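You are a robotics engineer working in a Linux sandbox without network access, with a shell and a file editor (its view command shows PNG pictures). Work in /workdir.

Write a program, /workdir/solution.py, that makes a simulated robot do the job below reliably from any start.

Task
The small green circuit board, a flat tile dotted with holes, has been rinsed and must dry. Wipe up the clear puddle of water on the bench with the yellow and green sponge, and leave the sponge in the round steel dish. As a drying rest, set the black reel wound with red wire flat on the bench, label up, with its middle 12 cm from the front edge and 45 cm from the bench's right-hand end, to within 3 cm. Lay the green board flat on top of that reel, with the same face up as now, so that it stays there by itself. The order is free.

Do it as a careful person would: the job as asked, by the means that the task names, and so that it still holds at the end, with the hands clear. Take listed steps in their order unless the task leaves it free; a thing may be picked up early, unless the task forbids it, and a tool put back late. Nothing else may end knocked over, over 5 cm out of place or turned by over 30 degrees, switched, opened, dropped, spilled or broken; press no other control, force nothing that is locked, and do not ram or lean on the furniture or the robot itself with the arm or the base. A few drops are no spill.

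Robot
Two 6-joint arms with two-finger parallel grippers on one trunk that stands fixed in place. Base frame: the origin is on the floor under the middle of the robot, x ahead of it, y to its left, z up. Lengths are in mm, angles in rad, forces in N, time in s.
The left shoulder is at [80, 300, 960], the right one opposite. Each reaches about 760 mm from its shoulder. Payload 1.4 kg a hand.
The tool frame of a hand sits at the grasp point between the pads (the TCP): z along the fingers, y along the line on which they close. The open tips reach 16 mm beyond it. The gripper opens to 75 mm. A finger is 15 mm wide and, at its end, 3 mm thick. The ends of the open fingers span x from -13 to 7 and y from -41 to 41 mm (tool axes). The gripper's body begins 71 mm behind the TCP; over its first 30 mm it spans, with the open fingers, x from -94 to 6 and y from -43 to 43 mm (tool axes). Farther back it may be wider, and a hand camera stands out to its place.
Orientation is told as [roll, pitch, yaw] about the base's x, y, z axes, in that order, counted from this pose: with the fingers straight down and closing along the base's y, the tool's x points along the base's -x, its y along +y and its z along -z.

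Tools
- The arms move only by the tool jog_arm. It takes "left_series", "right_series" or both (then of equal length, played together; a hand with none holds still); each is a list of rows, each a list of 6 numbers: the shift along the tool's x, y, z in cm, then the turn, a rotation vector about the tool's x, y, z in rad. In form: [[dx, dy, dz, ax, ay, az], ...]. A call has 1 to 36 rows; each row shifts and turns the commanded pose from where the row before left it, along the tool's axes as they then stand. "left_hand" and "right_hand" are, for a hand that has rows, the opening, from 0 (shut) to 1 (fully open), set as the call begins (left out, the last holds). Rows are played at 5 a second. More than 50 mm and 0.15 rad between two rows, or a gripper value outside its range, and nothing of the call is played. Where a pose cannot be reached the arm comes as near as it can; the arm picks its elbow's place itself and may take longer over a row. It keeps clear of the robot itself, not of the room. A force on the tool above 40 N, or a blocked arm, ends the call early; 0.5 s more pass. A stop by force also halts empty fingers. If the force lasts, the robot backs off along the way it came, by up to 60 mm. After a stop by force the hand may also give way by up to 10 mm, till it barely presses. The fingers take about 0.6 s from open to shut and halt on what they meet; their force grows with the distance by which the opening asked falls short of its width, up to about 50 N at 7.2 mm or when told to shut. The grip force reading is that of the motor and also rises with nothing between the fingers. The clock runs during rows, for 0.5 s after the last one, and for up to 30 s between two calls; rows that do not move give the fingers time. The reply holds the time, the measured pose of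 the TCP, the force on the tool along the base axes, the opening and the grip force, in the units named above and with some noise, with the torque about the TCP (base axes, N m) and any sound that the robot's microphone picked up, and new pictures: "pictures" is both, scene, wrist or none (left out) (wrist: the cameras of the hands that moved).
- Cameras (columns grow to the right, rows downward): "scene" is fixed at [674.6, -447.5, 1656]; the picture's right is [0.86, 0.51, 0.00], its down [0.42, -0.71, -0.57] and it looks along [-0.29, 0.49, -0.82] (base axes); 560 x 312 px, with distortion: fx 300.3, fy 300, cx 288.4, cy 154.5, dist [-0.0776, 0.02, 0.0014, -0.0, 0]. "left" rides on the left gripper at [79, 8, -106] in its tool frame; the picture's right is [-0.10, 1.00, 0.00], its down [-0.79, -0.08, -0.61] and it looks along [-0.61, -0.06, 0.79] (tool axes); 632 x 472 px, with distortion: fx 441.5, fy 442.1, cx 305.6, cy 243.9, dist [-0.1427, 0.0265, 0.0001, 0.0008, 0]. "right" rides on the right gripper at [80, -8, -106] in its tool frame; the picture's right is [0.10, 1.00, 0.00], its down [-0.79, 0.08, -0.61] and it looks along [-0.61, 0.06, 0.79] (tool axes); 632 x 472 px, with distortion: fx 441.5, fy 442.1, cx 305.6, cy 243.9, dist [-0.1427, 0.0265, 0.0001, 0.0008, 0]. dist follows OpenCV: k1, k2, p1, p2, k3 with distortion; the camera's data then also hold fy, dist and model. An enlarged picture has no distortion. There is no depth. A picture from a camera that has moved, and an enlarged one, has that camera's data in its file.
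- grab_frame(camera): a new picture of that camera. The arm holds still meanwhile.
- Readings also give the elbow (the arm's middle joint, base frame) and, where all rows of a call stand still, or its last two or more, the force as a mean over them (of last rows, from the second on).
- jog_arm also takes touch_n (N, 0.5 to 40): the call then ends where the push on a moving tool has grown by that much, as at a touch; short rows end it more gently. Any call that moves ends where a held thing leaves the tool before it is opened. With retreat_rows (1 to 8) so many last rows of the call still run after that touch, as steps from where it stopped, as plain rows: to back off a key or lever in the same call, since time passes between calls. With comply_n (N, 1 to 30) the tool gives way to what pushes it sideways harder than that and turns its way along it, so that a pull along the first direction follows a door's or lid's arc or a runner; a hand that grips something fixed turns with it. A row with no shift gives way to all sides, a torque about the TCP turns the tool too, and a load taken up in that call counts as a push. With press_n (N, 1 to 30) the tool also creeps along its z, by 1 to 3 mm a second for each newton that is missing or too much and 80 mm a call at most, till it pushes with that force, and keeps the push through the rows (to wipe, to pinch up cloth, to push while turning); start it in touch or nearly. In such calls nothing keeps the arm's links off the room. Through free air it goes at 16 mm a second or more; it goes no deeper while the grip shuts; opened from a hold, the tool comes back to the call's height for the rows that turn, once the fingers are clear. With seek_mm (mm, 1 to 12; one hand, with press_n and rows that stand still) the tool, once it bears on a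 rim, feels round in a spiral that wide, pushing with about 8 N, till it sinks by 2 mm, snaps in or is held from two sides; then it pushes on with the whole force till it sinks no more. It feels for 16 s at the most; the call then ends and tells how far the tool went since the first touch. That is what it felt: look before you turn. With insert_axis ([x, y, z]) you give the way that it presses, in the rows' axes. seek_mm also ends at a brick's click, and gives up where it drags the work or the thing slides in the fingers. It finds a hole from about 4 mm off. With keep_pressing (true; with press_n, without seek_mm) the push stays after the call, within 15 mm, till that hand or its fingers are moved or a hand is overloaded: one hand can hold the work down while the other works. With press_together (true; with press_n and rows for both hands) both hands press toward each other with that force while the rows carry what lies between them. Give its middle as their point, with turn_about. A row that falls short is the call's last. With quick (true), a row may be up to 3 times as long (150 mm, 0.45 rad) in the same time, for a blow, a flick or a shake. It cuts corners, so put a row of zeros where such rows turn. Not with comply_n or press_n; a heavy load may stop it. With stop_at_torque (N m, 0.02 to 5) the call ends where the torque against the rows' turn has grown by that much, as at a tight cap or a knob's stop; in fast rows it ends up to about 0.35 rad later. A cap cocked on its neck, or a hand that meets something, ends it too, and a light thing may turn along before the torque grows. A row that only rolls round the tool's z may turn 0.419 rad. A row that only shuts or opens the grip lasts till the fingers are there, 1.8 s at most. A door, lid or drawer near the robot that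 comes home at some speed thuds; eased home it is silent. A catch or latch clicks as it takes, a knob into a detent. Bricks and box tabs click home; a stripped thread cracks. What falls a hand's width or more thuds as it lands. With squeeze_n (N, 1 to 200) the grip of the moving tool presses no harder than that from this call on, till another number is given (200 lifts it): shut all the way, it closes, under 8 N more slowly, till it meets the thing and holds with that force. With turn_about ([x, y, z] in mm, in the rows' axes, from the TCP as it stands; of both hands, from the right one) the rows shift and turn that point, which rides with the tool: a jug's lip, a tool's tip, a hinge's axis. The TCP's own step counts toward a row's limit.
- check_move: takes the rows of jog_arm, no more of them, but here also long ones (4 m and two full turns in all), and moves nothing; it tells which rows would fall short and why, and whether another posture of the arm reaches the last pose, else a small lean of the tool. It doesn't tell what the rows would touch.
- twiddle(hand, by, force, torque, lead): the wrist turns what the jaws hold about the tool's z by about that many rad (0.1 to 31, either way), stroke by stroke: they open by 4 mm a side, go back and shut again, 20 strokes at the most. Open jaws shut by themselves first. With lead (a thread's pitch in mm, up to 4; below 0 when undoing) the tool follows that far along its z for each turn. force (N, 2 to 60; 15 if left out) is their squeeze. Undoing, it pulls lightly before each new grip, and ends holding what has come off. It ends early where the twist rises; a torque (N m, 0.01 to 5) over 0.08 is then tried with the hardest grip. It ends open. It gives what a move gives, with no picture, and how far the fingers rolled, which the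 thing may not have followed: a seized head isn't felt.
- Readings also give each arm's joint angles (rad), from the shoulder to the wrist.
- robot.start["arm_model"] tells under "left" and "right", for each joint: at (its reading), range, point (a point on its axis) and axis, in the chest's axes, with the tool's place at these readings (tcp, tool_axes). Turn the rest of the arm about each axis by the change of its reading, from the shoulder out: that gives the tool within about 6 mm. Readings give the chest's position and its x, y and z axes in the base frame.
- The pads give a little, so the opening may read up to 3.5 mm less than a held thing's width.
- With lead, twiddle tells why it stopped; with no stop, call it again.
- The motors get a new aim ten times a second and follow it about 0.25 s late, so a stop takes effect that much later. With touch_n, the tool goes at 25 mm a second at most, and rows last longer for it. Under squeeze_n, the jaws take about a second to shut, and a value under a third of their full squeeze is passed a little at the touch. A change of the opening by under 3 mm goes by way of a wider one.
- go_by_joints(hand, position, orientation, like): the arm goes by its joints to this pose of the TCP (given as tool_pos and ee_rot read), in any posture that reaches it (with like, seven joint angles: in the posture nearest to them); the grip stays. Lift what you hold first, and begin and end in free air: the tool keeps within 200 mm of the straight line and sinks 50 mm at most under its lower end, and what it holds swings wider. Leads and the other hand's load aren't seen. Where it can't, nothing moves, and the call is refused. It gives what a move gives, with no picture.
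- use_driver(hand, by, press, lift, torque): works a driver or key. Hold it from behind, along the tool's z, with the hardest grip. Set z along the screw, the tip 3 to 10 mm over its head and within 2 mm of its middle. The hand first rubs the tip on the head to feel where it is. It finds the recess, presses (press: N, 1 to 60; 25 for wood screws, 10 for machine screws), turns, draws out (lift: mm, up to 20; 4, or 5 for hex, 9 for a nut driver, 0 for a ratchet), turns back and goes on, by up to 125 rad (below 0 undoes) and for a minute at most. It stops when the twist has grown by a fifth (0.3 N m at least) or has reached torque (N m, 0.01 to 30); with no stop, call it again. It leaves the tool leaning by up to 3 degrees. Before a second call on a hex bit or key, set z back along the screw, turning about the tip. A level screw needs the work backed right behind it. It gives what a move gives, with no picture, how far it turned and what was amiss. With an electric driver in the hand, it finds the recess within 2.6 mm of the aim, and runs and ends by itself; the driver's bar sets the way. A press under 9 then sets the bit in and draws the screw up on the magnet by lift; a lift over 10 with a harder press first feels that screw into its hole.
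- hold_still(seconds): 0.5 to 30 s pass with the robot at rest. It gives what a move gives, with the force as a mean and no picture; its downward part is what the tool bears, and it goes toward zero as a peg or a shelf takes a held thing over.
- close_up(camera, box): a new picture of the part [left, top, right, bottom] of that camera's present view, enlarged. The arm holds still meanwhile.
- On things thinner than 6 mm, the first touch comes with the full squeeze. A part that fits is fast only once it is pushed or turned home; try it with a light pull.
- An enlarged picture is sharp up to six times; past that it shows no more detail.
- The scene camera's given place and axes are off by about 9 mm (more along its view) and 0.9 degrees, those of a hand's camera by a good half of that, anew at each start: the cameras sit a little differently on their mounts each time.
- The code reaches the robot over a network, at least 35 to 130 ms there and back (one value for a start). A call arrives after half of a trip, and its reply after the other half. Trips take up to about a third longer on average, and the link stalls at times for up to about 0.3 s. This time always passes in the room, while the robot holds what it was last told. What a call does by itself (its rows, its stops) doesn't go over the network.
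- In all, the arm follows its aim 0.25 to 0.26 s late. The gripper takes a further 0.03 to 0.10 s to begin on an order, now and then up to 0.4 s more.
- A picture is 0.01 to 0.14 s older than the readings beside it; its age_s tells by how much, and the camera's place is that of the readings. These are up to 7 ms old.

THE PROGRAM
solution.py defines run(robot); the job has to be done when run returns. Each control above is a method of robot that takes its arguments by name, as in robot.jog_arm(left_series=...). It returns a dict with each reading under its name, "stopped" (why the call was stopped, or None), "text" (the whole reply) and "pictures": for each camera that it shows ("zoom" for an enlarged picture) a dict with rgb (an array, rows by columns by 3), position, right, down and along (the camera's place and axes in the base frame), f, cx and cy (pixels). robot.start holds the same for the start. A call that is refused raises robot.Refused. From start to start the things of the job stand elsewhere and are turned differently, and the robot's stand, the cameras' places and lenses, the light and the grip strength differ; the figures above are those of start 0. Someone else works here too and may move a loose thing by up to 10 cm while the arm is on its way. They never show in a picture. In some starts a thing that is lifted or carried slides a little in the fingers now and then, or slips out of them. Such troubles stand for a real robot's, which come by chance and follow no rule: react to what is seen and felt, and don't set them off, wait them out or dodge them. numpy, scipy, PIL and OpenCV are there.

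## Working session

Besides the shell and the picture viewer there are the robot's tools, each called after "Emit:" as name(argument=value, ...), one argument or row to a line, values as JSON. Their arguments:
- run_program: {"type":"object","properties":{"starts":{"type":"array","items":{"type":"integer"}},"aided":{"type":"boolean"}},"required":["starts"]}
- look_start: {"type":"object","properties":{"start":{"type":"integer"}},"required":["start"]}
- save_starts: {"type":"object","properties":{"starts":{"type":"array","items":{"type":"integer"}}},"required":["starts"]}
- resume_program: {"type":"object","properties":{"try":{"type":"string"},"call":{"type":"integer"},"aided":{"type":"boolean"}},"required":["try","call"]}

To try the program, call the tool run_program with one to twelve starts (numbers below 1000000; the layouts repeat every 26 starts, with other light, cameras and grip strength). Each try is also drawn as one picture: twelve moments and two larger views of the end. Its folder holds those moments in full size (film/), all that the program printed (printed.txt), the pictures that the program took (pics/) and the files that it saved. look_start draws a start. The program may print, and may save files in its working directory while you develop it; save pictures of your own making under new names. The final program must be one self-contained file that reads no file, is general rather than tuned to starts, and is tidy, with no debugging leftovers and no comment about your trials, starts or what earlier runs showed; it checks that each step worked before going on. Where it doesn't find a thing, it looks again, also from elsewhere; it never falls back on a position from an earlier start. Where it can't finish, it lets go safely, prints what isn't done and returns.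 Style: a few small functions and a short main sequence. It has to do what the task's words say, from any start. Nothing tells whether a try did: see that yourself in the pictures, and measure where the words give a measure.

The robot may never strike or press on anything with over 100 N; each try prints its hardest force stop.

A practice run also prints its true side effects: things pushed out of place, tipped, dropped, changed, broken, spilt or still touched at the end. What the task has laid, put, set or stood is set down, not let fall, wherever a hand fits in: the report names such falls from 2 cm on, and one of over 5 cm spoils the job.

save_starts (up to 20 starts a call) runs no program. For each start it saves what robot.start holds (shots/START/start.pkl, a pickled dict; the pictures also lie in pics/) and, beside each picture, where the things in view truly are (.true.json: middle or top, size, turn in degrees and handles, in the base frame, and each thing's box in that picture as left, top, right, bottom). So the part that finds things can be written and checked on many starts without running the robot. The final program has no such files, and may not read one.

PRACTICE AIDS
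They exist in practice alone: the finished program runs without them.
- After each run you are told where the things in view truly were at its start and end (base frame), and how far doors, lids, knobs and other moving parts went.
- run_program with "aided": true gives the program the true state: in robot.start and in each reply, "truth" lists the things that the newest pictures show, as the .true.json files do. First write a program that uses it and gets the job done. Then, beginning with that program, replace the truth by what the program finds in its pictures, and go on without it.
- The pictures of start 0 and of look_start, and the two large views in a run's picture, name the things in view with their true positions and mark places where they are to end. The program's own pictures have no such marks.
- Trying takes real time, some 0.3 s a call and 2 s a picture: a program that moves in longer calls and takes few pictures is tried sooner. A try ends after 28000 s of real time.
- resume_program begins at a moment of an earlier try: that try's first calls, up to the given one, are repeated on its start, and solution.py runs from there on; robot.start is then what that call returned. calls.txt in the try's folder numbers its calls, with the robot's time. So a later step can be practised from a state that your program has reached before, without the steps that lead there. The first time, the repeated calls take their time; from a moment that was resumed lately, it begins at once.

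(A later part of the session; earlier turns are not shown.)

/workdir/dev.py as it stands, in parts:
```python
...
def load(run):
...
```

```bash
cd /workdir && cat p2.py && cat rec.py dev.py mont.py
```

```text
def find_fingertips(grey):
    """The two fingertips in a hand camera's picture in which the open fingers are the dark things."""
    grey = cv2.GaussianBlur(grey, (0, 0), 0.8)[:350]
    tips = []
    for column in (135, 465):
        level = 0.6 * np.median(grey[332:, column - 8:column + 8]) + 0.4 * np.median(grey[120:200, 250:350])
        labels = cv2.connectedComponents((grey < level).astype(np.uint8))[1]
        rows, columns = np.nonzero(labels == labels[340, column])
        top = rows < rows.min() + 6
        tips.append([columns[top].mean(), rows[top].mean()])
    return np.array(tips)


def fit_mount(views):
    """Learn how a hand camera sits on its mount, from where its pictures show the fingertips."""
    view, belief = views[0], views[0].belief
    greys = [v.rgb.mean(2) / np.percentile(v.rgb.mean(2), 75) for v in views]
    tips = find_fingertips(np.max(greys, 0))

    def misfit(mean):
        tcp, axes = view.tool(mean)
        return (view.project(TIP * [[1, -1, 1], [1, 1, 1]] @ axes.T + tcp, mean) - tips).ravel()

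    mean = belief.mean
    for _ in range(3):
        mean, cov = kalman_step(belief.mean, belief.cov, mean, belief.at[view.camera][-6:], misfit, np.full(4, 0.7))
    if np.abs(misfit(mean)).max() > 1.5 or np.abs(mean - belief.mean).max() > 30:
        return False
    belief.mean, belief.cov = mean, cov
    return True


def likeness(name, rgb):
    """A grey picture that is brighter on the thing than round it."""
    return -rgb[..., 1] if name == "reel" else rgb[..., 1] - rgb[..., 0]


def outline_samples(view, name, mean, count=90):
    """Points of the thing's own frame that lie on its outline in the picture, and the outward normals there."""
    points = OUTLINE[name]
    pixels = view.project(placed(points, mean[view.belief.at["seen"]]), mean)
    first = cv2.convexHull(pixels.astype(np.float32), returnPoints=False).ravel()
    second = np.roll(first, -1)
    sides = pixels[second] - pixels[first]
    lengths = np.linalg.norm(sides, axis=1) * (points[first, 2] == points[second, 2]) + 1e-9
    along = np.interp(np.arange(0.5, count) / count * lengths.sum(), np.r_[0, lengths.cumsum()], range(len(first) + 1))
    side, share = along.astype(int), along[:, None] % 1
    normals = sides[side, ::-1] * [1, -1] / np.linalg.norm(sides[side], axis=1)[:, None]
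    return points[first[side]] * (1 - share) + points[second[side]] * share, normals


def find_edges(grey, pixels, normals, reach):
    """Where the picture falls off most steeply along each normal, and how steeply."""
    steps = np.linspace(-1.5, 1.5, 61) * reach
    lines = pixels[:, None] + steps[None, :, None] * normals[:, None]
    profile = map_coordinates(grey, lines.T[::-1], order=1, mode="nearest").T
    fall = -gaussian_filter1d(profile, 3, axis=1, order=1) * np.exp(-0.5 * (steps / reach) ** 2)
    best = fall.argmax(1)
    return pixels + steps[best, None] * normals, fall.max(1) * 7.5


def fit_outline(view, name, guess, slack=(0.5, 0.2 * DEG)):
    """Fit a thing near the guess (x, y, z, yaw); slack tells how far its height and tilt may be off.

    Returns the share of its visible outline that fits, and the mean and covariance that follow.
    """
    belief, seen = view.belief, view.belief.at["seen"]
    size_error = {"sponge": 0.015, "board": 0.004, "reel": 0.01}[name]
    spread = [50, 50, slack[0], 1e-3 if name == "reel" else 1, slack[1], slack[1], size_error]
    prior, prior_cov = belief.restarted("seen", np.r_[guess, 0, 0, 0], spread)
    mean, scale = prior, view.scale(guess[:3])
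    grey = cv2.GaussianBlur(likeness(name, view.rgb), (0, 0), 0.8)
    if name == "board":
        grey = cv2.morphologyEx(grey, cv2.MORPH_CLOSE, np.ones((int(1.5 * scale) * 2 + 1,) * 2))
    for reach in np.maximum(np.array([9, 7, 5, 3.5, 2.5, 1.5, 1.5]) * scale, 3):
        points, normals = outline_samples(view, name, mean)
        pixels = view.project(placed(points, mean[seen]), mean)
        edges, steep = find_edges(grey, pixels, normals, reach)
        visible = view.sees(pixels) & view.sees(edges)
        use = visible & (steep > max(4, 0.25 * np.percentile(steep, 70)))
        if use.sum() < 25:
            return 0, None, None

        def misfit(state):
            return ((view.project(placed(points, state[seen]), state) - edges) * normals).sum(1)[use]

        for _ in range(2):
            noise = 0.3 * reach * (1 + (misfit(mean) / (0.6 * reach)) ** 2)
            mean, cov = kalman_step(prior, prior_cov, mean, np.r_[belief.at[view.camera], seen], misfit, noise)
    strain = (mean - prior) @ np.linalg.solve(prior_cov + 1e-10 * np.eye(len(mean)), mean - prior)
    share = (np.abs(misfit(mean)) < max(1.0, 0.8 * scale)).sum() / max(visible.sum(), 50)
    dbg(name, view.camera, 'share %.2f strain %.1f vis %d rms %.2f' % (share, strain, visible.sum(), np.median(np.abs(misfit(mean))) / scale), mean[seen].round(3))
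    return share * (strain < 30), mean, cov


def inside(name, points, place, grow=0.0):
    """Which points lie over the thing's footprint, made larger by `grow`."""
    local = (points[..., :2] - place[:2]) @ turn(UP * place[3])[:2, :2]
    if name in ("reel", "dish"):
        return np.linalg.norm(local, axis=-1) < SIZE[name][0] / 2 + grow
    return (np.abs(local) < np.array(SIZE[name][:2]) / 2 + grow).all(-1)


def search(view, name, low, high, z):
    """The likeliest few places (x, y, z, yaw) of a thing between two corners, by its colour and shape."""
    points, rgb, seen = view.from_above(low, high, z + SIZE[name][2])
    if seen.sum() < 400:
        return []
    tone = np.log(cv2.GaussianBlur(rgb, (0, 0), 1) + 3)
    tone = -0.3 * tone[..., 1] if name == "reel" else tone[..., 1] - tone[..., 0]
    like = np.where(seen, np.clip((tone - np.median(tone[seen]) - 0.05) / 0.15, 0, 1), 0.4).astype(np.float32)
    grid = np.dstack(np.mgrid[-70:71:2, -70:71:2])
    yaws, scores = [0] if name == "reel" else np.arange(0, np.pi, 12 * DEG), []
    for yaw in yaws:
        core, near, far = (inside(name, grid, np.array([0, 0, 0, yaw]), grow) for grow in (-3, 4, 14))
        kernel = core / core.sum() - (far & ~near) / (far & ~near).sum()
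        scores.append(cv2.filter2D(like, -1, kernel.astype(np.float32)))
    best = np.max(scores, 0)
    peaks = np.argwhere((best == cv2.dilate(best, np.ones((25, 25)))) & (best > 0.3))
    peaks = sorted(map(tuple, peaks), key=lambda peak: -best[peak])[:3]
    return [np.r_[points[peak][:2], z, yaws[np.argmax([score[peak] for score in scores])]] for peak in peaks]


def shows_red(view, place):
    """Whether there is red wire on what was fitted as the reel."""
    mask = np.zeros_like(view.clear)
    cv2.fillConvexPoly(mask, cv2.convexHull(view.project(placed(OUTLINE["reel"], place)).astype(np.int32)), 1)
    red, green, blue = view.rgb[(mask & view.clear) > 0].T
    return np.mean((red > 1.6 * green + 8) & (blue > 0.6 * green)) > 0.004


def find_thing(view, name, guesses, slack=(0.5, 0.2 * DEG)):
    """Mean and covariance after the first guess that fits, or None."""
    for guess in guesses:
        share, mean, cov = fit_outline(view, name, guess, slack)
        if share > 0.78 and (name != "reel" or shows_red(view, mean[view.belief.at["seen"]])):
            return mean, cov
    return None


def find_dish(views, low, high):
    """The middle of the dish, by the circle of its rim, or None."""
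    grid = np.mgrid[-80:80.1:1.25, -80:80.1:1.25]
    rim = np.exp(-0.5 * ((np.hypot(*grid) - 73.5) / 1.5) ** 2)
    rim, angle = rim / rim.sum(), 2 * np.arctan2(grid[1], grid[0])
    scores = []
    for view in views:
        points, rgb, seen = view.from_above(low, high, BENCH_Z + SIZE["dish"][2], 1.25)
        tone = np.log(rgb.mean(2) + 10)
        dx, dy = np.gradient(tone)
        xx, yy, xy = (cv2.GaussianBlur(part, (0, 0), 1.0) for part in (dx * dx, dy * dy, dx * dy))
        weight = seen / (xx + yy + 0.02 ** 2)
        scores.append(cv2.filter2D((xx - yy) * weight, -1, rim * np.cos(angle), borderType=cv2.BORDER_CONSTANT)
                      + cv2.filter2D(2 * xy * weight, -1, rim * np.sin(angle), borderType=cv2.BORDER_CONSTANT))
    score = np.max(scores, 0)
    peak = np.unravel_index(score.argmax(), score.shape)
    dbg("dish", points[peak], [round(float(s[peak]), 2) for s in scores], "second", score[~inside("dish", points, np.r_[points[peak], 0], -45)].max().round(2))
    return np.r_[points[peak][:2], BENCH_Z, 0] if score[peak] > 0.3 else None


def find_water(view, low, high, things, least):
    """Points of the bench between two corners that are tinted by water, in patches of `least` mm2 or more."""
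    points, rgb, seen = view.from_above(low, high, BENCH_Z, 1.5)
    camera = view.pose()[0]
    for name, place in things.items():
        for height in np.linspace(0, SIZE[name][2], 4):
            seen &= ~inside(name, points + (camera - points) * height / (camera[2] - BENCH_Z), place, 6)
    if seen.sum() < 500:
        return []
    tone = np.log(cv2.GaussianBlur(rgb, (0, 0), 1.2) + 1)
    tone -= np.median(tone[seen], 0)
    blue, green = tone[..., 2] - tone[..., 0], tone[..., 1] - tone[..., 0]
    other = ~seen | (tone[..., 1] < -0.45) | (green > 0.14) | (blue < -0.12)
    wet = (blue > 0.035) & (cv2.dilate(other.astype(np.uint8), np.ones((5, 5))) == 0)
    wet = cv2.morphologyEx(wet.astype(np.uint8), cv2.MORPH_OPEN, np.ones((3, 3)))
    count, labels, stats, _ = cv2.connectedComponentsWithStats(wet)
    patches = []
    for label in range(1, count):
        patch = labels == label
        border = (cv2.dilate(patch.astype(np.uint8), np.ones((11, 11))) > 0) & ~patch
        step = np.median(blue[patch]) - np.median(blue[border])
        if stats[label, 4] * 1.5 ** 2 >= least:
            dbg("water", points[patch].mean(0).round(), stats[label, 4] * 2.25, "step %.3f other %.2f" % (step, other[border].mean()))
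            if step > 0.03 and other[border].mean() < 0.25:
                patches.append(points[patch])
    return sorted(patches, key=len, reverse=True)


def find_bench_side(views, low, high, z, axis):
    """Offset and slope of the bench's side across which `axis` (0 for x, 1 for y) leads onto it, or None."""
    found = []
    for view in views:
        points, rgb, seen = view.from_above(low, high, z)
        rise = gaussian_filter1d(np.log(rgb[..., 2] + 10), 1.2, axis=axis, order=1)
        rise *= cv2.erode(seen.astype(np.uint8), np.ones((7, 7)))
        found.append(points[(rise > 0.03) & (rise >= np.roll(rise, 1, axis)) & (rise >= np.roll(rise, -1, axis))])
    across, along = np.vstack(found)[:, [axis, 1 - axis]].T
    lines = [(offset, slope) for slope in np.arange(-0.06, 0.061, 0.005) for offset in np.arange(low[axis], high[axis])]
    votes = [np.sum(np.abs(across - offset - slope * along) < 2.5) for offset, slope in lines]
    offset, slope = lines[np.argmax(votes)]
    near = np.abs(across - offset - slope * along) < 3.5
    dbg("side", axis, offset, slope, max(votes), len(across), np.ptp(along[near]))
    return np.polyfit(along[near], across[near], 1)[::-1] if max(votes) > 20 else None


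class _Rec:
    def __init__(s, robot):
        s._r = robot; s.start = robot.start; s.Refused = robot.Refused; s.log = [('start', {}, s._strip(robot.start))]
    def _strip(s, r):
        r = dict(r); r['pictures'] = {c: {k: v for k, v in p.items() if k != 'rgb'} for c, p in r.get('pictures', {}).items()}
        return r
    def __getattr__(s, name):
        def call(**k):
            r = getattr(s._r, name)(**k); s.log.append((name, k, s._strip(r))); return r
        return call


_run = run
def run(robot):
    import pickle, builtins
    rec = _Rec(robot); out = open('dbg.txt', 'w')
    builtins.dbg = lambda *a: print(len(rec.log) - 1, *a, file=out, flush=True)
    try: _run(rec)
    finally: pickle.dump(rec.log, open('log.pkl', 'wb'))
import pickle, glob, builtins, numpy as np, cv2, os
from mont import mont
np.set_printoptions(linewidth=200,suppress=True)
builtins.dbg=lambda *a: None
def load(run):
    L=pickle.load(open(f'runs/{run}/log.pkl','rb'))
    nums=sorted({f.split('/')[-1].split('_')[0] for f in glob.glob(f'runs/{run}/pics/*.png')},key=int)
    it=iter(nums)
    for name,k,r in L:
        if r['pictures']:
            n=next(it)
            for c,p in r['pictures'].items():
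                p['file']=f'runs/{run}/pics/{n}_{c}.png'; p['rgb']=cv2.imread(p['file'])[...,::-1].copy()
    return L
def src(*parts):
    g={}; exec(compile(''.join(open(p).read() for p in parts),'solution.py','exec'),g); return type('M',(),{k:(staticmethod(v) if callable(v) else v) for k,v in g.items() if not k.startswith('__')})
def views(M,L):
    B=M.Belief(); ch={h:M.Chain(L[0][2],h) for h in ('left','right')}; V=[]; last=L[0][2]
    for i,(name,k,r) in enumerate(L):
        if 'left_tool_pos' in r: last=r
        for c,p in r['pictures'].items():
            cam=k['camera'] if c=='zoom' else c
            v=M.View(p,cam,last,B,ch.get(cam)); v.i=i; v.zoom=c=='zoom'; v.file=p['file']; V.append(v)
    return B,V
import sys, cv2, numpy as np
def mont(files, cols, scale, out, crop=None, labels=None):
    ims=[]
    for i,f in enumerate(files):
        im=cv2.imread(f) if isinstance(f,str) else f
        if crop: im=im[crop[1]:crop[3],crop[0]:crop[2]]
        im=cv2.resize(im,None,fx=scale,fy=scale,interpolation=cv2.INTER_CUBIC if scale>1 else cv2.INTER_AREA)
        cv2.putText(im,str(labels[i]) if labels is not None else (f[-30:] if isinstance(f,str) else str(i)),(4,16),0,0.5,(0,255,255),1)
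        ims.append(im)
    h=max(i.shape[0] for i in ims); w=max(i.shape[1] for i in ims)
    rows=(len(ims)+cols-1)//cols
    M=np.zeros((rows*h,cols*w,3),np.uint8)
    for k,im in enumerate(ims):
        M[k//cols*h:k//cols*h+im.shape[0],k%cols*w:k%cols*w+im.shape[1]]=im
    cv2.imwrite(out,M)
```

```bash
cd /workdir && cat solution.py && cat t3.py && cat top.py && cat feas.py
```

```text
import numpy as np, pickle, cv2
from scipy.spatial.transform import Rotation as Rot
R0=np.diag([-1.,1,-1])
def rv(v): return Rot.from_rotvec(v).as_matrix()
def lg(R): return Rot.from_matrix(R).as_rotvec()
def rpy(a): return Rot.from_euler('xyz',a).as_matrix()@R0
def pose(yaw,pitch,roll=0): return rv([0,0,np.radians(yaw)])@rv([0,-np.radians(pitch),0])@rv([np.radians(roll),0,0])@R0
class Kin:
    def __init__(s,start,side):
        m=start['arm_model'][side]
        s.at=np.array(m['at']); s.rng=np.array(m['range']); s.pt=np.array(m['point'])+np.array(start['chest position']); s.ax=np.array(m['axis'])
        n=np.linalg.norm(s.ax,axis=1); s.ax=s.ax/np.where(n>0,n,1)[:,None]
        s.tcp=np.array(m['tcp'])+np.array(start['chest position']); s.R=Rot.from_matrix(np.array(m['tool_axes']).T).as_matrix()
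    def fk(s,q,full=False):
        R=np.eye(3); t=np.zeros(3); P=[];A=[]
        for i in range(7):
            P.append(R@s.pt[i]+t); A.append(R@s.ax[i])
            r=cv2.Rodrigues(s.ax[i]*(q[i]-s.at[i]))[0]
            t=t+R@(s.pt[i]-r@s.pt[i]); R=R@r
        p=R@s.tcp+t
        if full: return p,R@s.R,np.array(P),np.array(A)
        return p,R@s.R
    def ik(s,p,R,q0=None,margin=0.03):
        q=(s.at if q0 is None else np.array(q0)).copy()
        lo=s.rng[:,0]+margin; hi=s.rng[:,1]-margin; lo[2]=hi[2]=0; lo[3]=0.3
        for it in range(40):
            pc,Rc,P,A=s.fk(q,True)
            e=np.r_[p-pc,200*cv2.Rodrigues(R@Rc.T)[0].ravel()]
            if np.linalg.norm(e)<0.05: break
            J=np.vstack([np.cross(A,pc-P).T,200*A.T])
            dq=J.T@np.linalg.solve(J@J.T+100*np.eye(6),e)
            dq*=min(1,0.4/np.abs(dq).max())
            q=np.clip(q+dq,lo,hi)
        return q,np.linalg.norm(e)
class Cam:
    def __init__(s,p):
        s.rgb=p.get('rgb'); s.p=np.array(p['position'],float)
        s.R=Rot.from_matrix(np.array([p['right'],p['down'],p['along']]).T).as_matrix()
        s.K=np.array([[p['f'],0,p['cx']],[0,p.get('fy',p['f']),p['cy']],[0,0,1.]]); s.d=np.array(p.get('dist',np.zeros(5)),float)
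    def proj(s,X,p=None,R=None):
        p=s.p if p is None else p; R=s.R if R is None else R
        c=(np.atleast_2d(X)-p)@R
        return cv2.projectPoints(c.reshape(-1,1,3).astype(float),np.zeros(3),np.zeros(3),s.K,s.d)[0].reshape(-1,2)
    def rays(s,uv):
        n=cv2.undistortPointsIter(np.array(uv,float).reshape(-1,1,2),s.K,s.d,None,None,(3,30,1e-8)).reshape(-1,2)
        return np.c_[n,np.ones(len(n))]@s.R.T
    def onplane(s,uv,z):
        r=s.rays(uv); return s.p+r*((z-s.p[2])/r[:,2])[:,None]
def torows(poses):
    out=[]
    for (p0,Ra),(p1,Rb) in zip(poses,poses[1:]):
        out.append([float(v) for v in (*(Ra.T@(p1-p0)/10),*lg(Ra.T@Rb))])
    return out
class Arm:
    def __init__(s,robot,side):
        s.robot=robot; s.side=side; s.K=Kin(robot.start,side); s.r=robot.start
    @property
    def p(s): return np.array(s.r[s.side+'_tool_pos'])
    @property
    def R(s): return rpy(s.r[s.side+'_ee_rot'])
    @property
    def q(s): return np.array(s.r[s.side+'_joint angles'])
    def jog(s,rows,hand=None,**k):
        if hand is not None: k[s.side+'_hand']=hand
        s.r=s.robot.jog_arm(**{s.side+'_series':rows},**k)
        if 'out of reach' in s.r['text']: print('REACH',[l for l in s.r['text'].split('\n') if 'out of reach' in l])
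        return s.r
    def line(s,p,R,step=30,still=1,**k):
        p=np.array(p,float); w=lg(s.R.T@R)
        n=max(1,int(np.ceil(max(np.linalg.norm(p-s.p)/step,np.linalg.norm(w)/0.12))))
        return s.jog(torows([(s.p+(p-s.p)*t,s.R@rv(w*t)) for t in np.linspace(0,1,n+1)])+[[0]*6]*still,**k)
    def swing(s,p,R,**k):
        q1,e=s.K.ik(np.array(p,float),R,s.q); assert e<1,e
        for n in range(1,35):
            rows=torows([s.K.fk(s.q+(q1-s.q)*t) for t in np.linspace(0,1,n+1)])
            a=np.array(rows)
            if np.linalg.norm(a[:,:3],axis=1).max()<3.5 and np.linalg.norm(a[:,3:],axis=1).max()<0.13: break
        return s.jog(rows+[[0]*6]*2,**k)
CP={'left':np.array([79,8,-106.]),'right':np.array([80,-8,-106.])}
def run(robot):
    T={t['name']:np.array(t['centre'],float) for t in robot.start['truth'] if 'centre' in t}
    S,D,W,B=[T[n] for n in ('sponge','steel parts dish','red wire reel','green practice board')]
    U=B+[-140,30,-4]
    A={h:Arm(robot,h) for h in ('left','right')}
    for h in A: A[h].line(A[h].p+[0,0,70],A[h].R)
    A['left'].swing([270,330,1000],pose(0,0),pictures='wrist'); dbg('lookout left')
    A['right'].swing([290,-300,1010],pose(0,0),pictures='both'); dbg('lookout right')
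    sc=Cam(robot.start['pictures']['scene'])
    def zoom(name,c,P,r,tag):
        u=c.proj(P+np.array([[x,y,0] for x in (-r[0],r[0]) for y in (-r[1],r[1])])); H,Wd=c.rgb.shape[:2]
        robot.close_up(camera=name,box=[int(max(0,u[:,0].min())),int(max(0,u[:,1].min())),int(min(Wd,u[:,0].max())),int(min(H,u[:,1].max()))]); dbg('zoom',name,tag)
    zoom('scene',sc,np.array([480,130,860]),(170,200),'wide'); zoom('scene',sc,np.array([480,-170,860]),(170,200),'wide')
    for P,r,t in ((S,90,'sponge'),(W,60,'reel'),(B,70,'board'),(U,90,'puddle')): zoom('scene',sc,P,(r,r),t)
    def view(h,P,dist,tag,pmin=-10,yaw=None,ang=27,z=None):
        a=A[h]
        if yaw is None: yaw=np.degrees(np.arctan2(P[1]-(300 if h=='left' else -300),P[0]-60))
        for pitch in range(pmin,50,5):
            R=pose(yaw,pitch); p=P-R@(CP[h]*[1,0,1]+dist*np.array([-np.sin(np.radians(ang)),0,np.cos(np.radians(ang))]))
            if a.K.ik(p,R,a.q,0.05)[1]<0.5 and p[2]>925:
                r=a.swing(p,R,pictures='wrist'); dbg('view',h,tag,p.round(),round(yaw),pitch)
                if z: zoom(h,Cam(r['pictures'][h]),P,(z,z),tag)
                return
        dbg('noview',h,tag)
    view('right',D,300,'dish'); view('right',S,300,'sponge'); view('right',B,380,'board',z=70); view('right',U,300,'puddle'); view('right',S,200,'sponge',25)
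    A['right'].swing([290,-300,1010],pose(0,0))
    view('left',U,300,'puddle');view('left',B,280,'board',z=70); view('left',W,280,'reel');view('left',W,210,'reel',15,yaw=-30); view('left',B,200,'board',25,yaw=0)


class _Rec:
    def __init__(s, robot):
        s._r = robot; s.start = robot.start; s.Refused = robot.Refused; s.log = [('start', {}, s._strip(robot.start))]
    def _strip(s, r):
        r = dict(r); r['pictures'] = {c: {k: v for k, v in p.items() if k != 'rgb'} for c, p in r.get('pictures', {}).items()}
        return r
    def __getattr__(s, name):
        def call(**k):
            r = getattr(s._r, name)(**k); s.log.append((name, k, s._strip(r))); return r
        return call


_run = run
def run(robot):
    import pickle, builtins
    rec = _Rec(robot); out = open('dbg.txt', 'w')
    builtins.dbg = lambda *a: print(len(rec.log) - 1, *a, file=out, flush=True)
    try: _run(rec)
    finally: pickle.dump(rec.log, open('log.pkl', 'wb'))
from dev import *
import sys,time
M=src('p1.py','p2.py')
NM={'sponge':'sponge','board':'green practice board','reel':'red wire reel','dish':'steel parts dish'}
for st in map(int,sys.argv[1:]):
    L=load(f'005_start{st}'); B,V=views(M,L)
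    T={t['name']:t for t in L[0][2]['truth']}; G={n:np.array(T[NM[n]]['centre'][:2]) for n in NM}
    builtins.dbg=lambda *a:None
    print('==',st,[M.fit_mount([v for v in V if v.camera==h and not v.zoom][:4]) for h in ('left','right')])
    o=[]
    for v in V:
        v.mask_hand()
        if v.i<5: continue
        for n in ('board','sponge','reel'):
            r=M.find_thing(v,n,M.search(v,n,(280,-400),(750,400),860))
            vis=v.sees(v.project(M.placed(M.OUTLINE[n],np.r_[B[n][:2] if B[n][2] else G[n],860,B[n][3],0,0,0]))).mean()
            if r:
                B.mean,B.cov=r; B.merge(n); e=np.linalg.norm(B[n][:2]-G[n]); o.append(f'{v.i}{n[0]}{e:.0f}')
            elif vis>0.9: o.append(f'{v.i}{n[0]}MISS')
    print(' '.join(o))
    print({n:(B[n][:2]-G[n]).round(1) for n in ('board','sponge','reel')})
    builtins.dbg=lambda *a:print('   ',*a)
    d=None
    for i in (6,11,18):
        v=[v for v in V if v.i==i][0]; x=M.find_dish([v],(280,-420),(750,100)); d=x if i==11 else d
    print('   true dish',G['dish'])
    th={n:B[n] for n in ('board','sponge','reel')}; th['dish']=d
    builtins.dbg=lambda *a:None
    f=M.find_bench_side([v for v in V if v.i in (4,11,15,18) and v.chain],(230,-340),(480,300),830,0)
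    e=M.find_bench_side([v for v in V if v.i in (4,) and v.chain],(f[0]+15,-560),(f[0]+150,-280),857,1)
    print('front',(f[0]-(G['board'][0]-220)).round(1),f[1].round(3),'end',(e[0]+e[1]*(f[0]+60)-(G['board'][1]-510)).round(1),e[1].round(3))
    for i in (15,18):
        v=[v for v in V if v.i==i][0]; w=M.find_water(v,(f[0]+10,-350),(f[0]+300,400),th,100)
        print('   water',[(p.mean(0)[:2]-G['board']).round().tolist()+[len(p)*2.25] for p in w])
from base import *
import json
from mont import mont
def truth(s):
    return {t['name']:t for t in json.load(open(f'shots/{s}/pics/000_scene.true.json'))['things']}
def topview(c,x0,x1,y0,y1,z=860,res=2):
    xs=np.arange(x1,x0,-res); ys=np.arange(y1,y0,-res)
    X,Y=np.meshgrid(xs,ys,indexing='ij')
    uv=c.proj(np.c_[X.ravel(),Y.ravel(),np.full(X.size,z)]).reshape(*X.shape,2).astype(np.float32)
    return cv2.remap(c.rgb,uv[...,0],uv[...,1],cv2.INTER_CUBIC)
if __name__=='__main__':
    ims=[]
    for s in range(26):
        d=pickle.load(open(f'shots/{s}/start.pkl','rb')); T=truth(s)
        b=T['green practice board']['centre']; fx,ry=b[0]-220,b[1]-510
        im=topview(Cam(d['pictures']['scene']),fx-40,fx+400,ry-40,ry+720,res=2)[...,::-1].copy()
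        cv2.circle(im,((720-450)//2,(400-120)//2),15,(0,0,255),1)
        cv2.line(im,(0,200),(360,200),(255,0,0),1);cv2.line(im,(360,0),(360,200),(255,0,0),1)
        ims.append(im)
        c=np.array(T['sponge']['corners'])[:,:2]; e=[c[1]-c[0],c[2]-c[1]]; e.sort(key=lambda v:-np.linalg.norm(v))
        print(s,(fx,ry),T['sponge']['centre'][:2],round((np.degrees(np.arctan2(e[0][1],e[0][0]))+90)%180-90),end=' | ')
    mont(ims,5,1,'v/a.png')
from top import *
d=pickle.load(open('shots/0/start.pkl','rb'))
K={h:Kin(d,h) for h in ('left','right')}
def ok(h,p,R): return K[h].ik(np.array(p,float),R,margin=0.04)[1]<1
def rad(h,p): return np.degrees(np.arctan2(p[1]-(300 if h=='left' else -300),p[0]-60))
def rng(l): return f"{min(l)}..{max(l)}" if l else '-'
for s in range(26):
    T=truth(s); b=T['green practice board']['centre']; fx,ry=b[0]-220,b[1]-510
    c=np.array(T['sponge']['corners'])[:,:2]; e=[c[1]-c[0],c[2]-c[1]]; e.sort(key=lambda v:-np.linalg.norm(v))
    yaw=(np.degrees(np.arctan2(e[0][1],e[0][0]))+90)%180-90
    sp=T['sponge']['centre'][:2]; o=[]
    for h in ('right','left'):
        g=[]
        for y in (yaw,yaw+180):
            l=[p for p in range(-30,46,5) if ok(h,[*sp,882],pose(y,p)) and ok(h,[*sp,930],pose(y,p))]
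            if l: g.append(f"y{(y+180)%360-180:.0f}:{rng(l)}")
        pu=(fx+80,ry+540); di=T['steel parts dish']['centre'][:2]
        w=[p for p in range(0,46,5) if ok(h,[*pu,882],pose(rad(h,pu),p))]
        dd=[p for p in range(0,46,5) if ok(h,[*di,950],pose(rad(h,di),p))]
        o.append(f"{h[0]} grasp {g} wipe {rng(w)} dish {rng(dd)}")
    print(s,' | '.join(o))
```

View /workdir/start0/pics/000_scene.png

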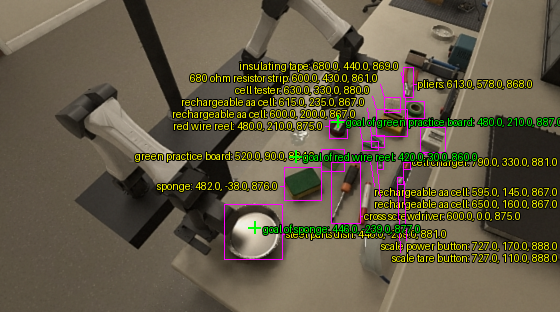

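```bash
cd /workdir && python top.py && echo && python feas.py && cat shots/0/pics/000_scene.true.json | head -c 3500
```

```text
0 (300.0, -420.0) [482.0, -38.0] 56 | 1 (350.0, -420.0) [495.0, -25.0] 24 | 2 (400.0, -370.0) [609.0, -47.0] 84 | 3 (350.0, -370.0) [476.0, 1.0] -23 | 4 (350.0, -420.0) [462.0, 3.0] -21 | 5 (300.0, -420.0) [444.0, -23.0] -71 | 6 (300.0, -420.0) [373.0, -33.0] 23 | 7 (300.0, -420.0) [509.0, -53.0] -78 | 8 (350.0, -420.0) [510.0, -30.0] -48 | 9 (300.0, -420.0) [437.0, -12.0] -79 | 10 (300.0, -420.0) [398.0, -81.0] 23 | 11 (350.0, -470.0) [478.0, -78.0] 5 | 12 (350.0, -470.0) [518.0, -84.0] -85 | 13 (350.0, -420.0) [553.0, -37.0] 0 | 14 (350.0, -420.0) [560.0, -70.0] -90 | 15 (350.0, -370.0) [466.0, -5.0] 24 | 16 (350.0, -420.0) [467.0, 19.0] 5 | 17 (300.0, -420.0) [489.0, -23.0] -10 | 18 (350.0, -470.0) [529.0, -85.0] 16 | 19 (350.0, -420.0) [511.0, -51.0] 61 | 20 (350.0, -420.0) [476.0, -59.0] 21 | 21 (300.0, -420.0) [409.0, -49.0] -55 | 22 (400.0, -370.0) [516.0, 33.0] -45 | 23 (350.0, -370.0) [613.0, -124.0] 52 | 24 (350.0, -370.0) [612.0, -117.0] -12 | 25 (350.0, -370.0) [465.0, 8.0] -10 | 
0 r grasp ['y56:15..45'] wipe 15..45 dish 0..45 | l grasp [] wipe 0..45 dish -
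1 r grasp ['y24:20..45'] wipe 25..45 dish 25..45 | l grasp ['y24:40..45', 'y-156:-30..-20'] wipe 0..45 dish -
2 r grasp [] wipe 40..45 dish 5..45 | l grasp [] wipe 0..45 dish 35..45
3 r grasp ['y-23:25..45', 'y157:-30..-10'] wipe 35..45 dish 5..45 | l grasp ['y-23:20..45'] wipe 0..45 dish -
4 r grasp ['y-21:20..45', 'y159:-30..-10'] wipe 25..45 dish 10..45 | l grasp ['y-21:15..45'] wipe 0..45 dish -
5 r grasp ['y-71:-30..0', 'y109:10..45'] wipe 15..45 dish 0..45 | l grasp ['y-71:15..45'] wipe 0..45 dish 35..45
6 r grasp ['y23:0..45'] wipe 15..45 dish 0..45 | l grasp ['y23:5..45', 'y-157:-30..10'] wipe 0..45 dish -
7 r grasp ['y-78:-30..-20', 'y102:35..45'] wipe 15..45 dish 0..45 | l grasp ['y-78:35..45'] wipe 0..45 dish -
8 r grasp [] wipe 25..45 dish 15..45 | l grasp ['y-48:30..45'] wipe 0..45 dish -
9 r grasp ['y-79:-30..0', 'y101:10..45'] wipe 15..45 dish 0..45 | l grasp ['y-79:15..45'] wipe 0..45 dish -
10 r grasp ['y23:0..45'] wipe 15..45 dish 5..45 | l grasp ['y23:30..45', 'y-157:-30..-15'] wipe 0..45 dish -
11 r grasp ['y5:10..45'] wipe 15..45 dish 5..45 | l grasp ['y5:35..45'] wipe 0..45 dish -
12 r grasp ['y-85:-30..-10', 'y95:30..45'] wipe 15..45 dish 0..45 | l grasp ['y-85:45..45'] wipe 0..45 dish -
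13 r grasp ['y0:30..45'] wipe 25..45 dish 5..45 | l grasp ['y0:40..45'] wipe 0..45 dish -
14 r grasp ['y-90:-30..-30'] wipe 25..45 dish 0..45 | l grasp [] wipe 0..45 dish -
15 r grasp ['y24:15..45'] wipe 35..45 dish 0..45 | l grasp ['y24:25..45', 'y-156:-30..-5'] wipe 0..45 dish 40..45
16 r grasp ['y5:20..45'] wipe 25..45 dish 5..45 | l grasp ['y5:15..45'] wipe 0..45 dish -
17 r grasp ['y-10:20..45'] wipe 15..45 dish 0..45 | l grasp ['y-10:25..45'] wipe 0..45 dish 35..45
18 r grasp ['y16:20..45'] wipe 15..45 dish 10..45 | l grasp [] wipe 0..45 dish -
19 r grasp ['y61:20..45'] wipe 25..45 dish 0..45 | l grasp [] wipe 0..45 dish -
20 r grasp ['y21:10..45'] wipe 25..45 dish 10..45 | l grasp ['y21:40..45', 'y-159:-30..-25'] wipe 0..45 dish -
21 r grasp ['y-55:-30..40', 'y125:-30..45'] wipe 15..45 dish 5..45 | l grasp ['y-55:15..45'] wipe 0..45 dish -
22 r grasp [] wipe 40..45 dish 10..45 | l grasp ['y-45:20..45'] wipe 0..45 dish -
23 r grasp ['y52:35..45'] wipe 35..45 dish 0..45 | l grasp [] wipe 0..45 dish 40..45
24 r grasp ['y-12:35..45'] wipe 35..45 dish 0..45 | l grasp [] wipe 0..45 dish 30..45
25 r grasp ['y-10:20..45'] wipe 35..45 dish 10..45 | l grasp ['y-10:15..45'] wipe 0..45 dish -
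{"time_s": 0.0, "things": [{"name": "sponge", "centre": [482.0, -38.0, 876.0], "corners": [[532.0, -17.0, 863.0], [482.0, 16.0, 863.0], [432.0, -59.0, 889.0], [482.0, -92.0, 863.0]], "top_z": 892.0, "box": [284, 167, 321, 200]}, {"name": "steel parts dish", "centre": [446.0, -239.0, 881.0], "size": [150.0, 146.0, 42.0], "yaw": 70.0, "tilt": 0, "foot_top_z": [860.0, 902.0], "box": [224, 204, 282, 259]}, {"name": "red wire reel", "centre": [480.0, 210.0, 875.0], "size": [56.0, 56.0, 29.0], "yaw": -90.0, "tilt": 0, "foot_top_z": [860.0, 889.0], "box": [329, 120, 347, 138]}, {"name": "green practice board", "centre": [520.0, 90.0, 864.0], "size": [70.0, 50.0, 9.0], "yaw": -90.0, "tilt": 0, "foot_top_z": [860.0, 869.0], "box": [321, 149, 344, 171]}, {"name": "rechargeable aa cell", "centre": [600.0, 200.0, 867.0], "size": [50.0, 14.0, 14.0], "yaw": 8.0, "tilt": 0, "foot_top_z": [860.0, 874.0], "box": [362, 141, 378, 150]}, {"name": "rechargeable aa cell", "centre": [615.0, 235.0, 867.0], "size": [50.0, 14.0, 14.0], "yaw": -18.0, "tilt": 0, "foot_top_z": [860.0, 874.0], "box": [371, 135, 384, 147]}, {"name": "cell tester", "centre": [630.0, 330.0, 880.0], "size": [80.0, 80.0, 40.0], "yaw": -90.0, "tilt": 0, "foot_top_z": [860.0, 900.0], "box": [376, 109, 407, 136]}, {"name": "680 ohm resistor strip", "centre": [600.0, 430.0, 861.0], "size": [64.0, 52.0, 3.0], "yaw": -73.0, "tilt": 0, "foot_top_z": [860.0, 863.0], "box": [384, 97, 400, 112]}, {"name": "rechargeable aa cell", "centre": [595.0, 145.0, 867.0], "size": [50.0, 14.0, 14.0], "yaw": 40.0, "tilt": 0, "foot_top_z": [860.0, 874.0], "box": [353, 154, 370, 161]}, {"name": "rechargeable aa cell", "centre": [650.0, 160.0, 867.0], "size": [50.0, 14.0, 14.0], "yaw": -65.0, "tilt": 0, "foot_top_z": [860.0, 874.0], "box": [377, 154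, 383, 169]}, {"name": "insulating tape", "centre": [680.0, 440.0, 869.0], "size": [62.0, 62.0, 19.0], "yaw": -90.0, "tilt": 0, "foot_top_z": [860.0, 879.0], "box": [405, 101, 424, 118]}, {"name": "cross screwdriver", "centre": [600.0, 0.0, 875.0], "size": [204.0, 34.0, 31.0], "yaw": -85.0, "tilt": 0, "foot_top_z": [860.0, 891.0], "handles": [[595.0, 56.0, 875.0]], "box": [331, 162, 360, 223]}, {"name": "scale power button", "centre": [727.0, 170.0, 888.0], "handles": [[727.0, 170.0, 889.0]], "moves": "slides", "axis": [0.0, 0.0, -1.0], "now": -0.0, "shut_open": [0.0, 2.0], "box": [403, 162, 410, 169]}, {"name": "pliers", "centre": [613.0, 578.0, 868.0], "size": [173.0, 40.0, 16.0], "yaw": -80.0, "tilt": 1, "foot_top_z": [858.0, 877.0], "handles": [[613.0, 619.0, 867.0]], "box": [403, 67, 413, 97]}, {"name": "scale tare button", "centre": [727.0, 110.0, 888.0], "handles": [[727.0, 110.0, 889.0]], "moves": "slides", "axis": [0.0, 0.0, -1.0], "now": -0.0, "shut_open": [0.0, 2.0], "box": [397, 177, 403, 184]}, {"name": "cell charger", "centre": [790.0, 330.0, 881.0], "size": [70.0, 100.0, 42.0], "yaw": -90.0, "tilt": 0, "foot_top_z": [860.0, 902.0], "box": [420, 127, 445, 152]}]}
```

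View /workdir/v/a.png

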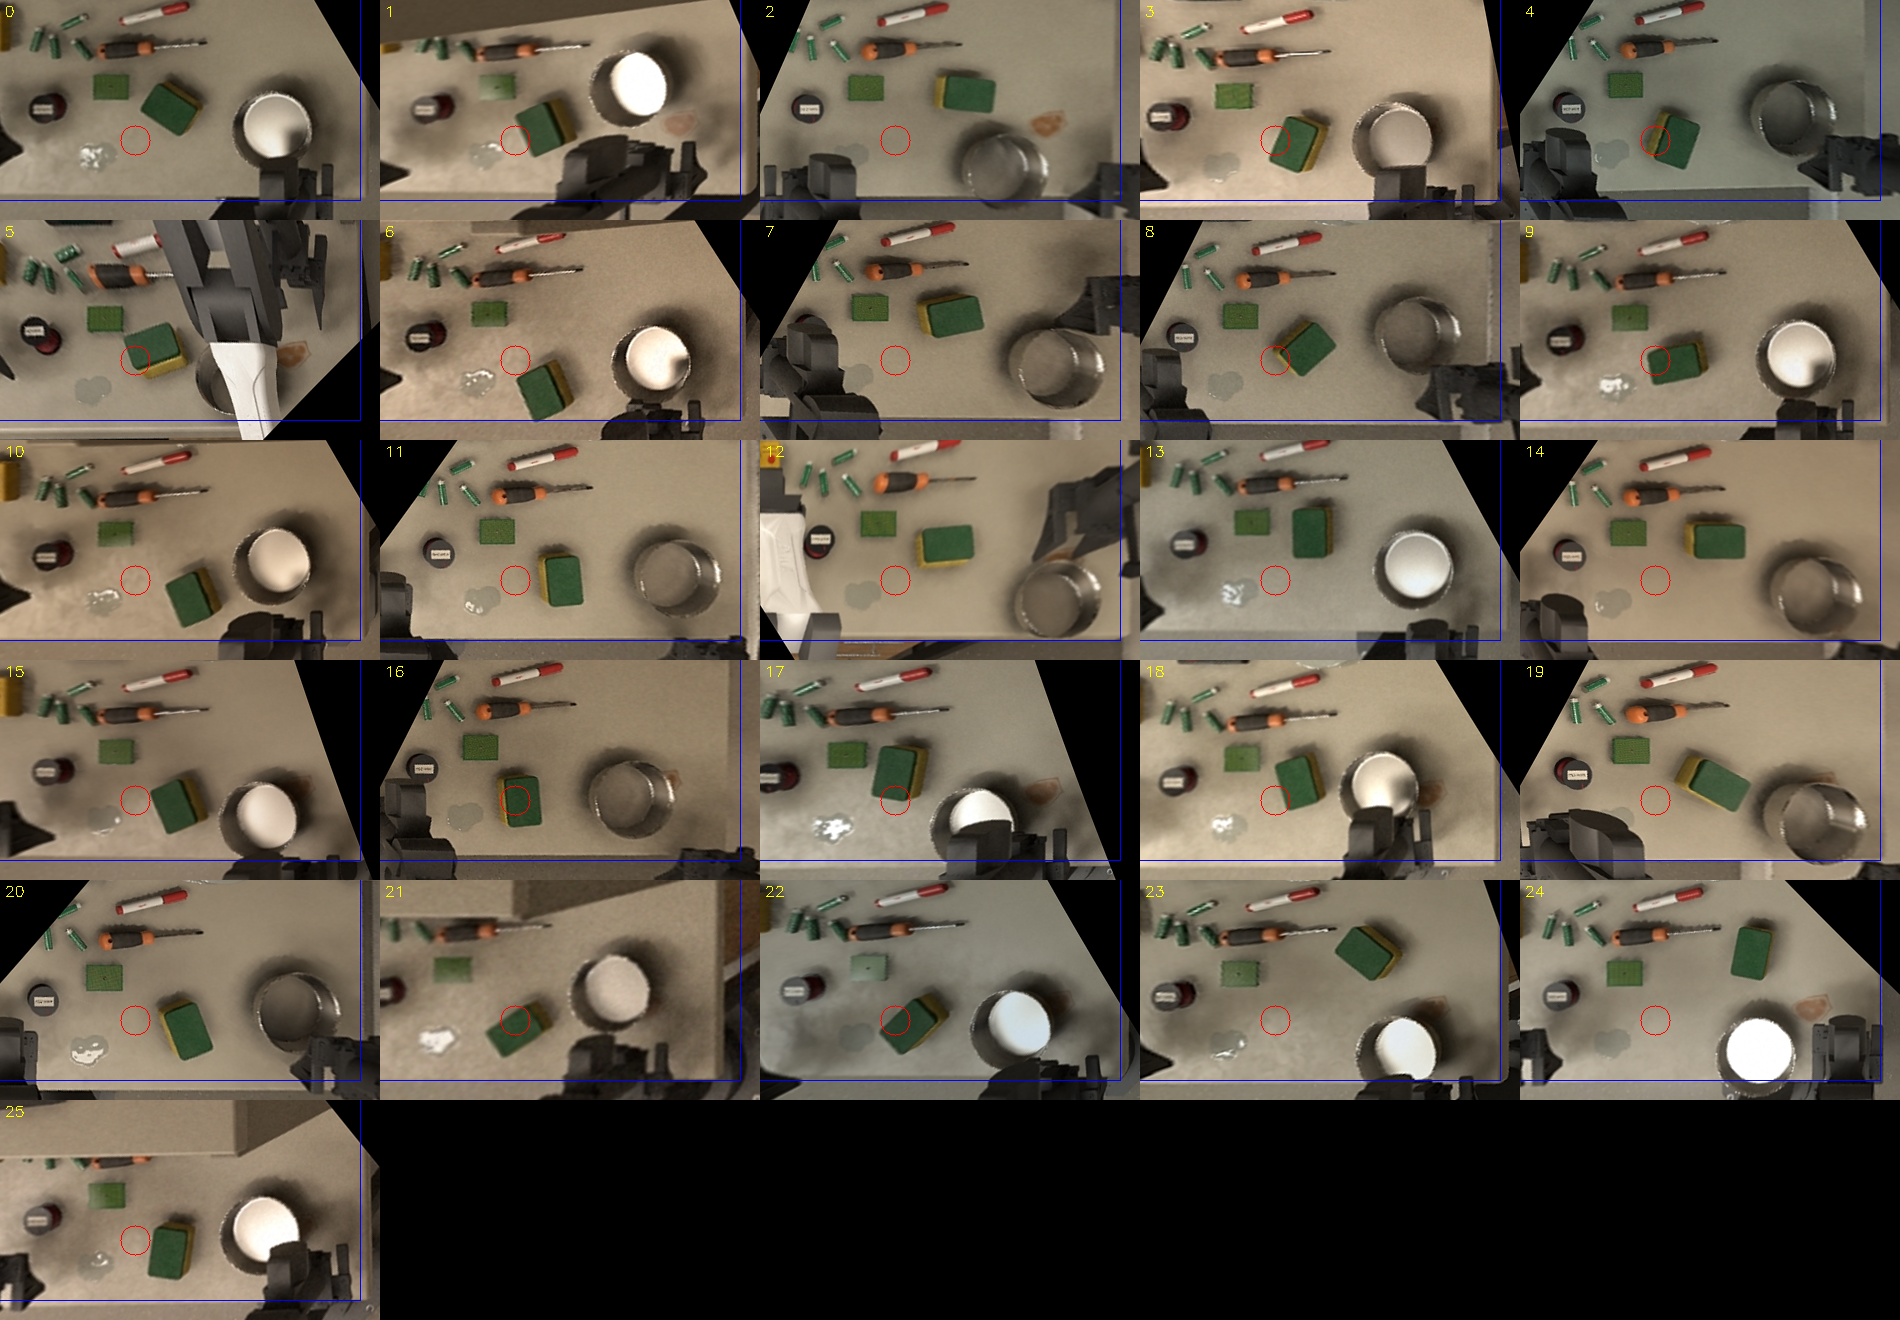

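```bash
cd /workdir && python -c "
import pickle
d=pickle.load(open('shots/0/start.pkl','rb'))
import pprint
pprint.pprint(d['arm_model'],width=200,compact=True)
print([k for k in d])
print(d['text'])
"; python - <<'E'
import pickle
L=pickle.load(open('/workdir/runs/005_start2/log.pkl','rb'))
print(L[3][2]['text']); print(L[3][2].keys())
E
```

```text
{'left': {'at': [-0.00227, 0.466, 0.0, 1.6256, 1.04685, 1.56504, -0.00436],
          'axis': [[0.0, 0.0, -1.0], [-0.0022, 1.0, 0.0], [0.0, 0.0, 0.0], [-0.0022, 1.0, 0.0], [-0.0022, 1.0, 0.0], [1.0, 0.0022, 0.0031], [-0.0031, 0.0058, 1.0]],
          'point': [[60.0, 300.0, -40.9], [80.0, 300.0, 0.0], [80.0, 300.0, 0.0], [198.6, 300.3, 235.9], [441.0, 300.8, 166.0], [480.7, 300.9, 92.1], [441.3, 300.7, 56.7]],
          'range': [[-2.58309, 3.01942], [-1.53589, 2.05949], [0.0, 0.0], [0.03491, 3.05433], [-1.53589, 1.53589], [0.03491, 3.10669], [-2.05949, 2.05949]],
          'slides': [False, False, False, False, False, False, False],
          'tcp': [397.7, 300.0, -74.4],
          'tool_axes': [[-1.0, 0.0022, -0.0031], [0.0022, 1.0, -0.0058], [0.0031, -0.0058, -1.0]]},
 'right': {'at': [0.00454, 0.13858, 0.0, 2.06507, 0.93235, 1.56504, -0.00541],
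           'axis': [[0.0, 0.0, 1.0], [-0.0046, 1.0, 0.0], [0.0, 0.0, 0.0], [-0.0046, 1.0, 0.0], [-0.0046, 1.0, 0.0], [-1.0, -0.0046, -0.0057], [0.0057, 0.0057, -1.0]],
           'point': [[60.0, -300.0, -40.9], [80.0, -299.9, 0.0], [80.0, -299.9, 0.0], [116.5, -299.7, 261.5], [349.5, -298.6, 165.0], [389.4, -298.5, 91.2], [350.1, -298.5, 55.7]],
           'range': [[-2.58309, 3.01942], [-1.53589, 2.05949], [0.0, 0.0], [0.03491, 3.05433], [-1.53589, 1.53589], [0.03491, 3.10669], [-2.05949, 2.05949]],
           'slides': [False, False, False, False, False, False, False],
           'tcp': [306.9, -298.2, -75.6],
           'tool_axes': [[-0.9999, -0.01, -0.0057], [-0.0101, 0.9999, 0.0057], [0.0057, 0.0057, -1.0]]}}
['stopped', 'text', 'clock', 'left_tool_pos', 'left_ee_rot', 'left_force', 'left_torque', 'left_gripper_width', 'left_grip_force', 'left_joint angles', 'left_elbow', 'right_tool_pos', 'right_ee_rot', 'right_force', 'right_torque', 'right_gripper_width', 'right_grip_force', 'right_joint angles', 'right_elbow', 'chest position', 'chest axes', 'pictures', 'arm_model']
clock: 0.0
left_tool_pos: [397.7, 300.1, 885.6]
left_ee_rot: [-0.005, -0.003, -0.002]
left_force: [0.1, -0.7, -0.7]
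left_torque: [0.0, 0.0, 0.01]
left_gripper_width: 75.1
left_grip_force: 0.0
left_joint angles: [-0.002, 0.466, 0.0, 1.625, 1.047, 1.566, -0.005]
left_elbow: [199.0, 299.9, 1196.1]
right_tool_pos: [306.8, -298.3, 884.5]
right_ee_rot: [0.005, -0.005, 0.01]
right_force: [0.5, 0.7, 0.5]
right_torque: [0.02, -0.04, 0.01]
right_gripper_width: 75.1
right_grip_force: 0.1
right_joint angles: [0.005, 0.138, 0.0, 2.065, 0.932, 1.566, -0.005]
right_elbow: [116.0, -300.1, 1221.0]
chest position: [0.1, -0.1, 960.1]
chest axes: [[1.0, 0.0, 0.0], [0.0, 1.0, 0.0], [0.0, 0.0, 1.0]]
clock: 5.0
left_tool_pos: [275.9, 330.3, 1002.4]
left_ee_rot: [0.007, -0.024, 0.004]
left_force: [2.4, -0.4, 0.9]
left_mean force: [2.77, -0.99, 1.83]
left_torque: [0.03, -0.02, 0.03]
left_gripper_width: 75.0
left_grip_force: 0.0
left_joint angles: [-0.113, -0.059, 0.0, 1.791, 1.386, 1.576, -0.11]
left_elbow: [64.0, 300.1, 1224.1]
right_tool_pos: [396.7, -303.1, 950.5]
right_ee_rot: [-0.007, 0.009, -0.002]
right_force: [-0.7, 0.2, -0.8]
right_mean force: [-0.63, 0.08, -2.34]
right_torque: [0.01, -0.04, 0.04]
right_gripper_width: 75.0
right_grip_force: 0.1
right_joint angles: [-0.005, 0.433, 0.0, 1.415, 1.304, 1.578, -0.003]
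right_elbow: [191.0, -300.9, 1200.1]
left joints allow a turn about the tool's z of: [2.094, -2.269]
chest position: [-0.1, 0.2, 960.1]
chest axes: [[1.0, 0.0, 0.0], [0.0, 1.0, 0.0], [0.0, 0.0, 1.0]]
dict_keys(['stopped', 'text', 'clock', 'left_tool_pos', 'left_ee_rot', 'left_force', 'left_mean force', 'left_torque', 'left_gripper_width', 'left_grip_force', 'left_joint angles', 'left_elbow', 'right_tool_pos', 'right_ee_rot', 'right_force', 'right_mean force', 'right_torque', 'right_gripper_width', 'right_grip_force', 'right_joint angles', 'right_elbow', "left joints allow a turn about the tool's z of", 'chest position', 'chest axes', 'truth', 'pictures'])
```

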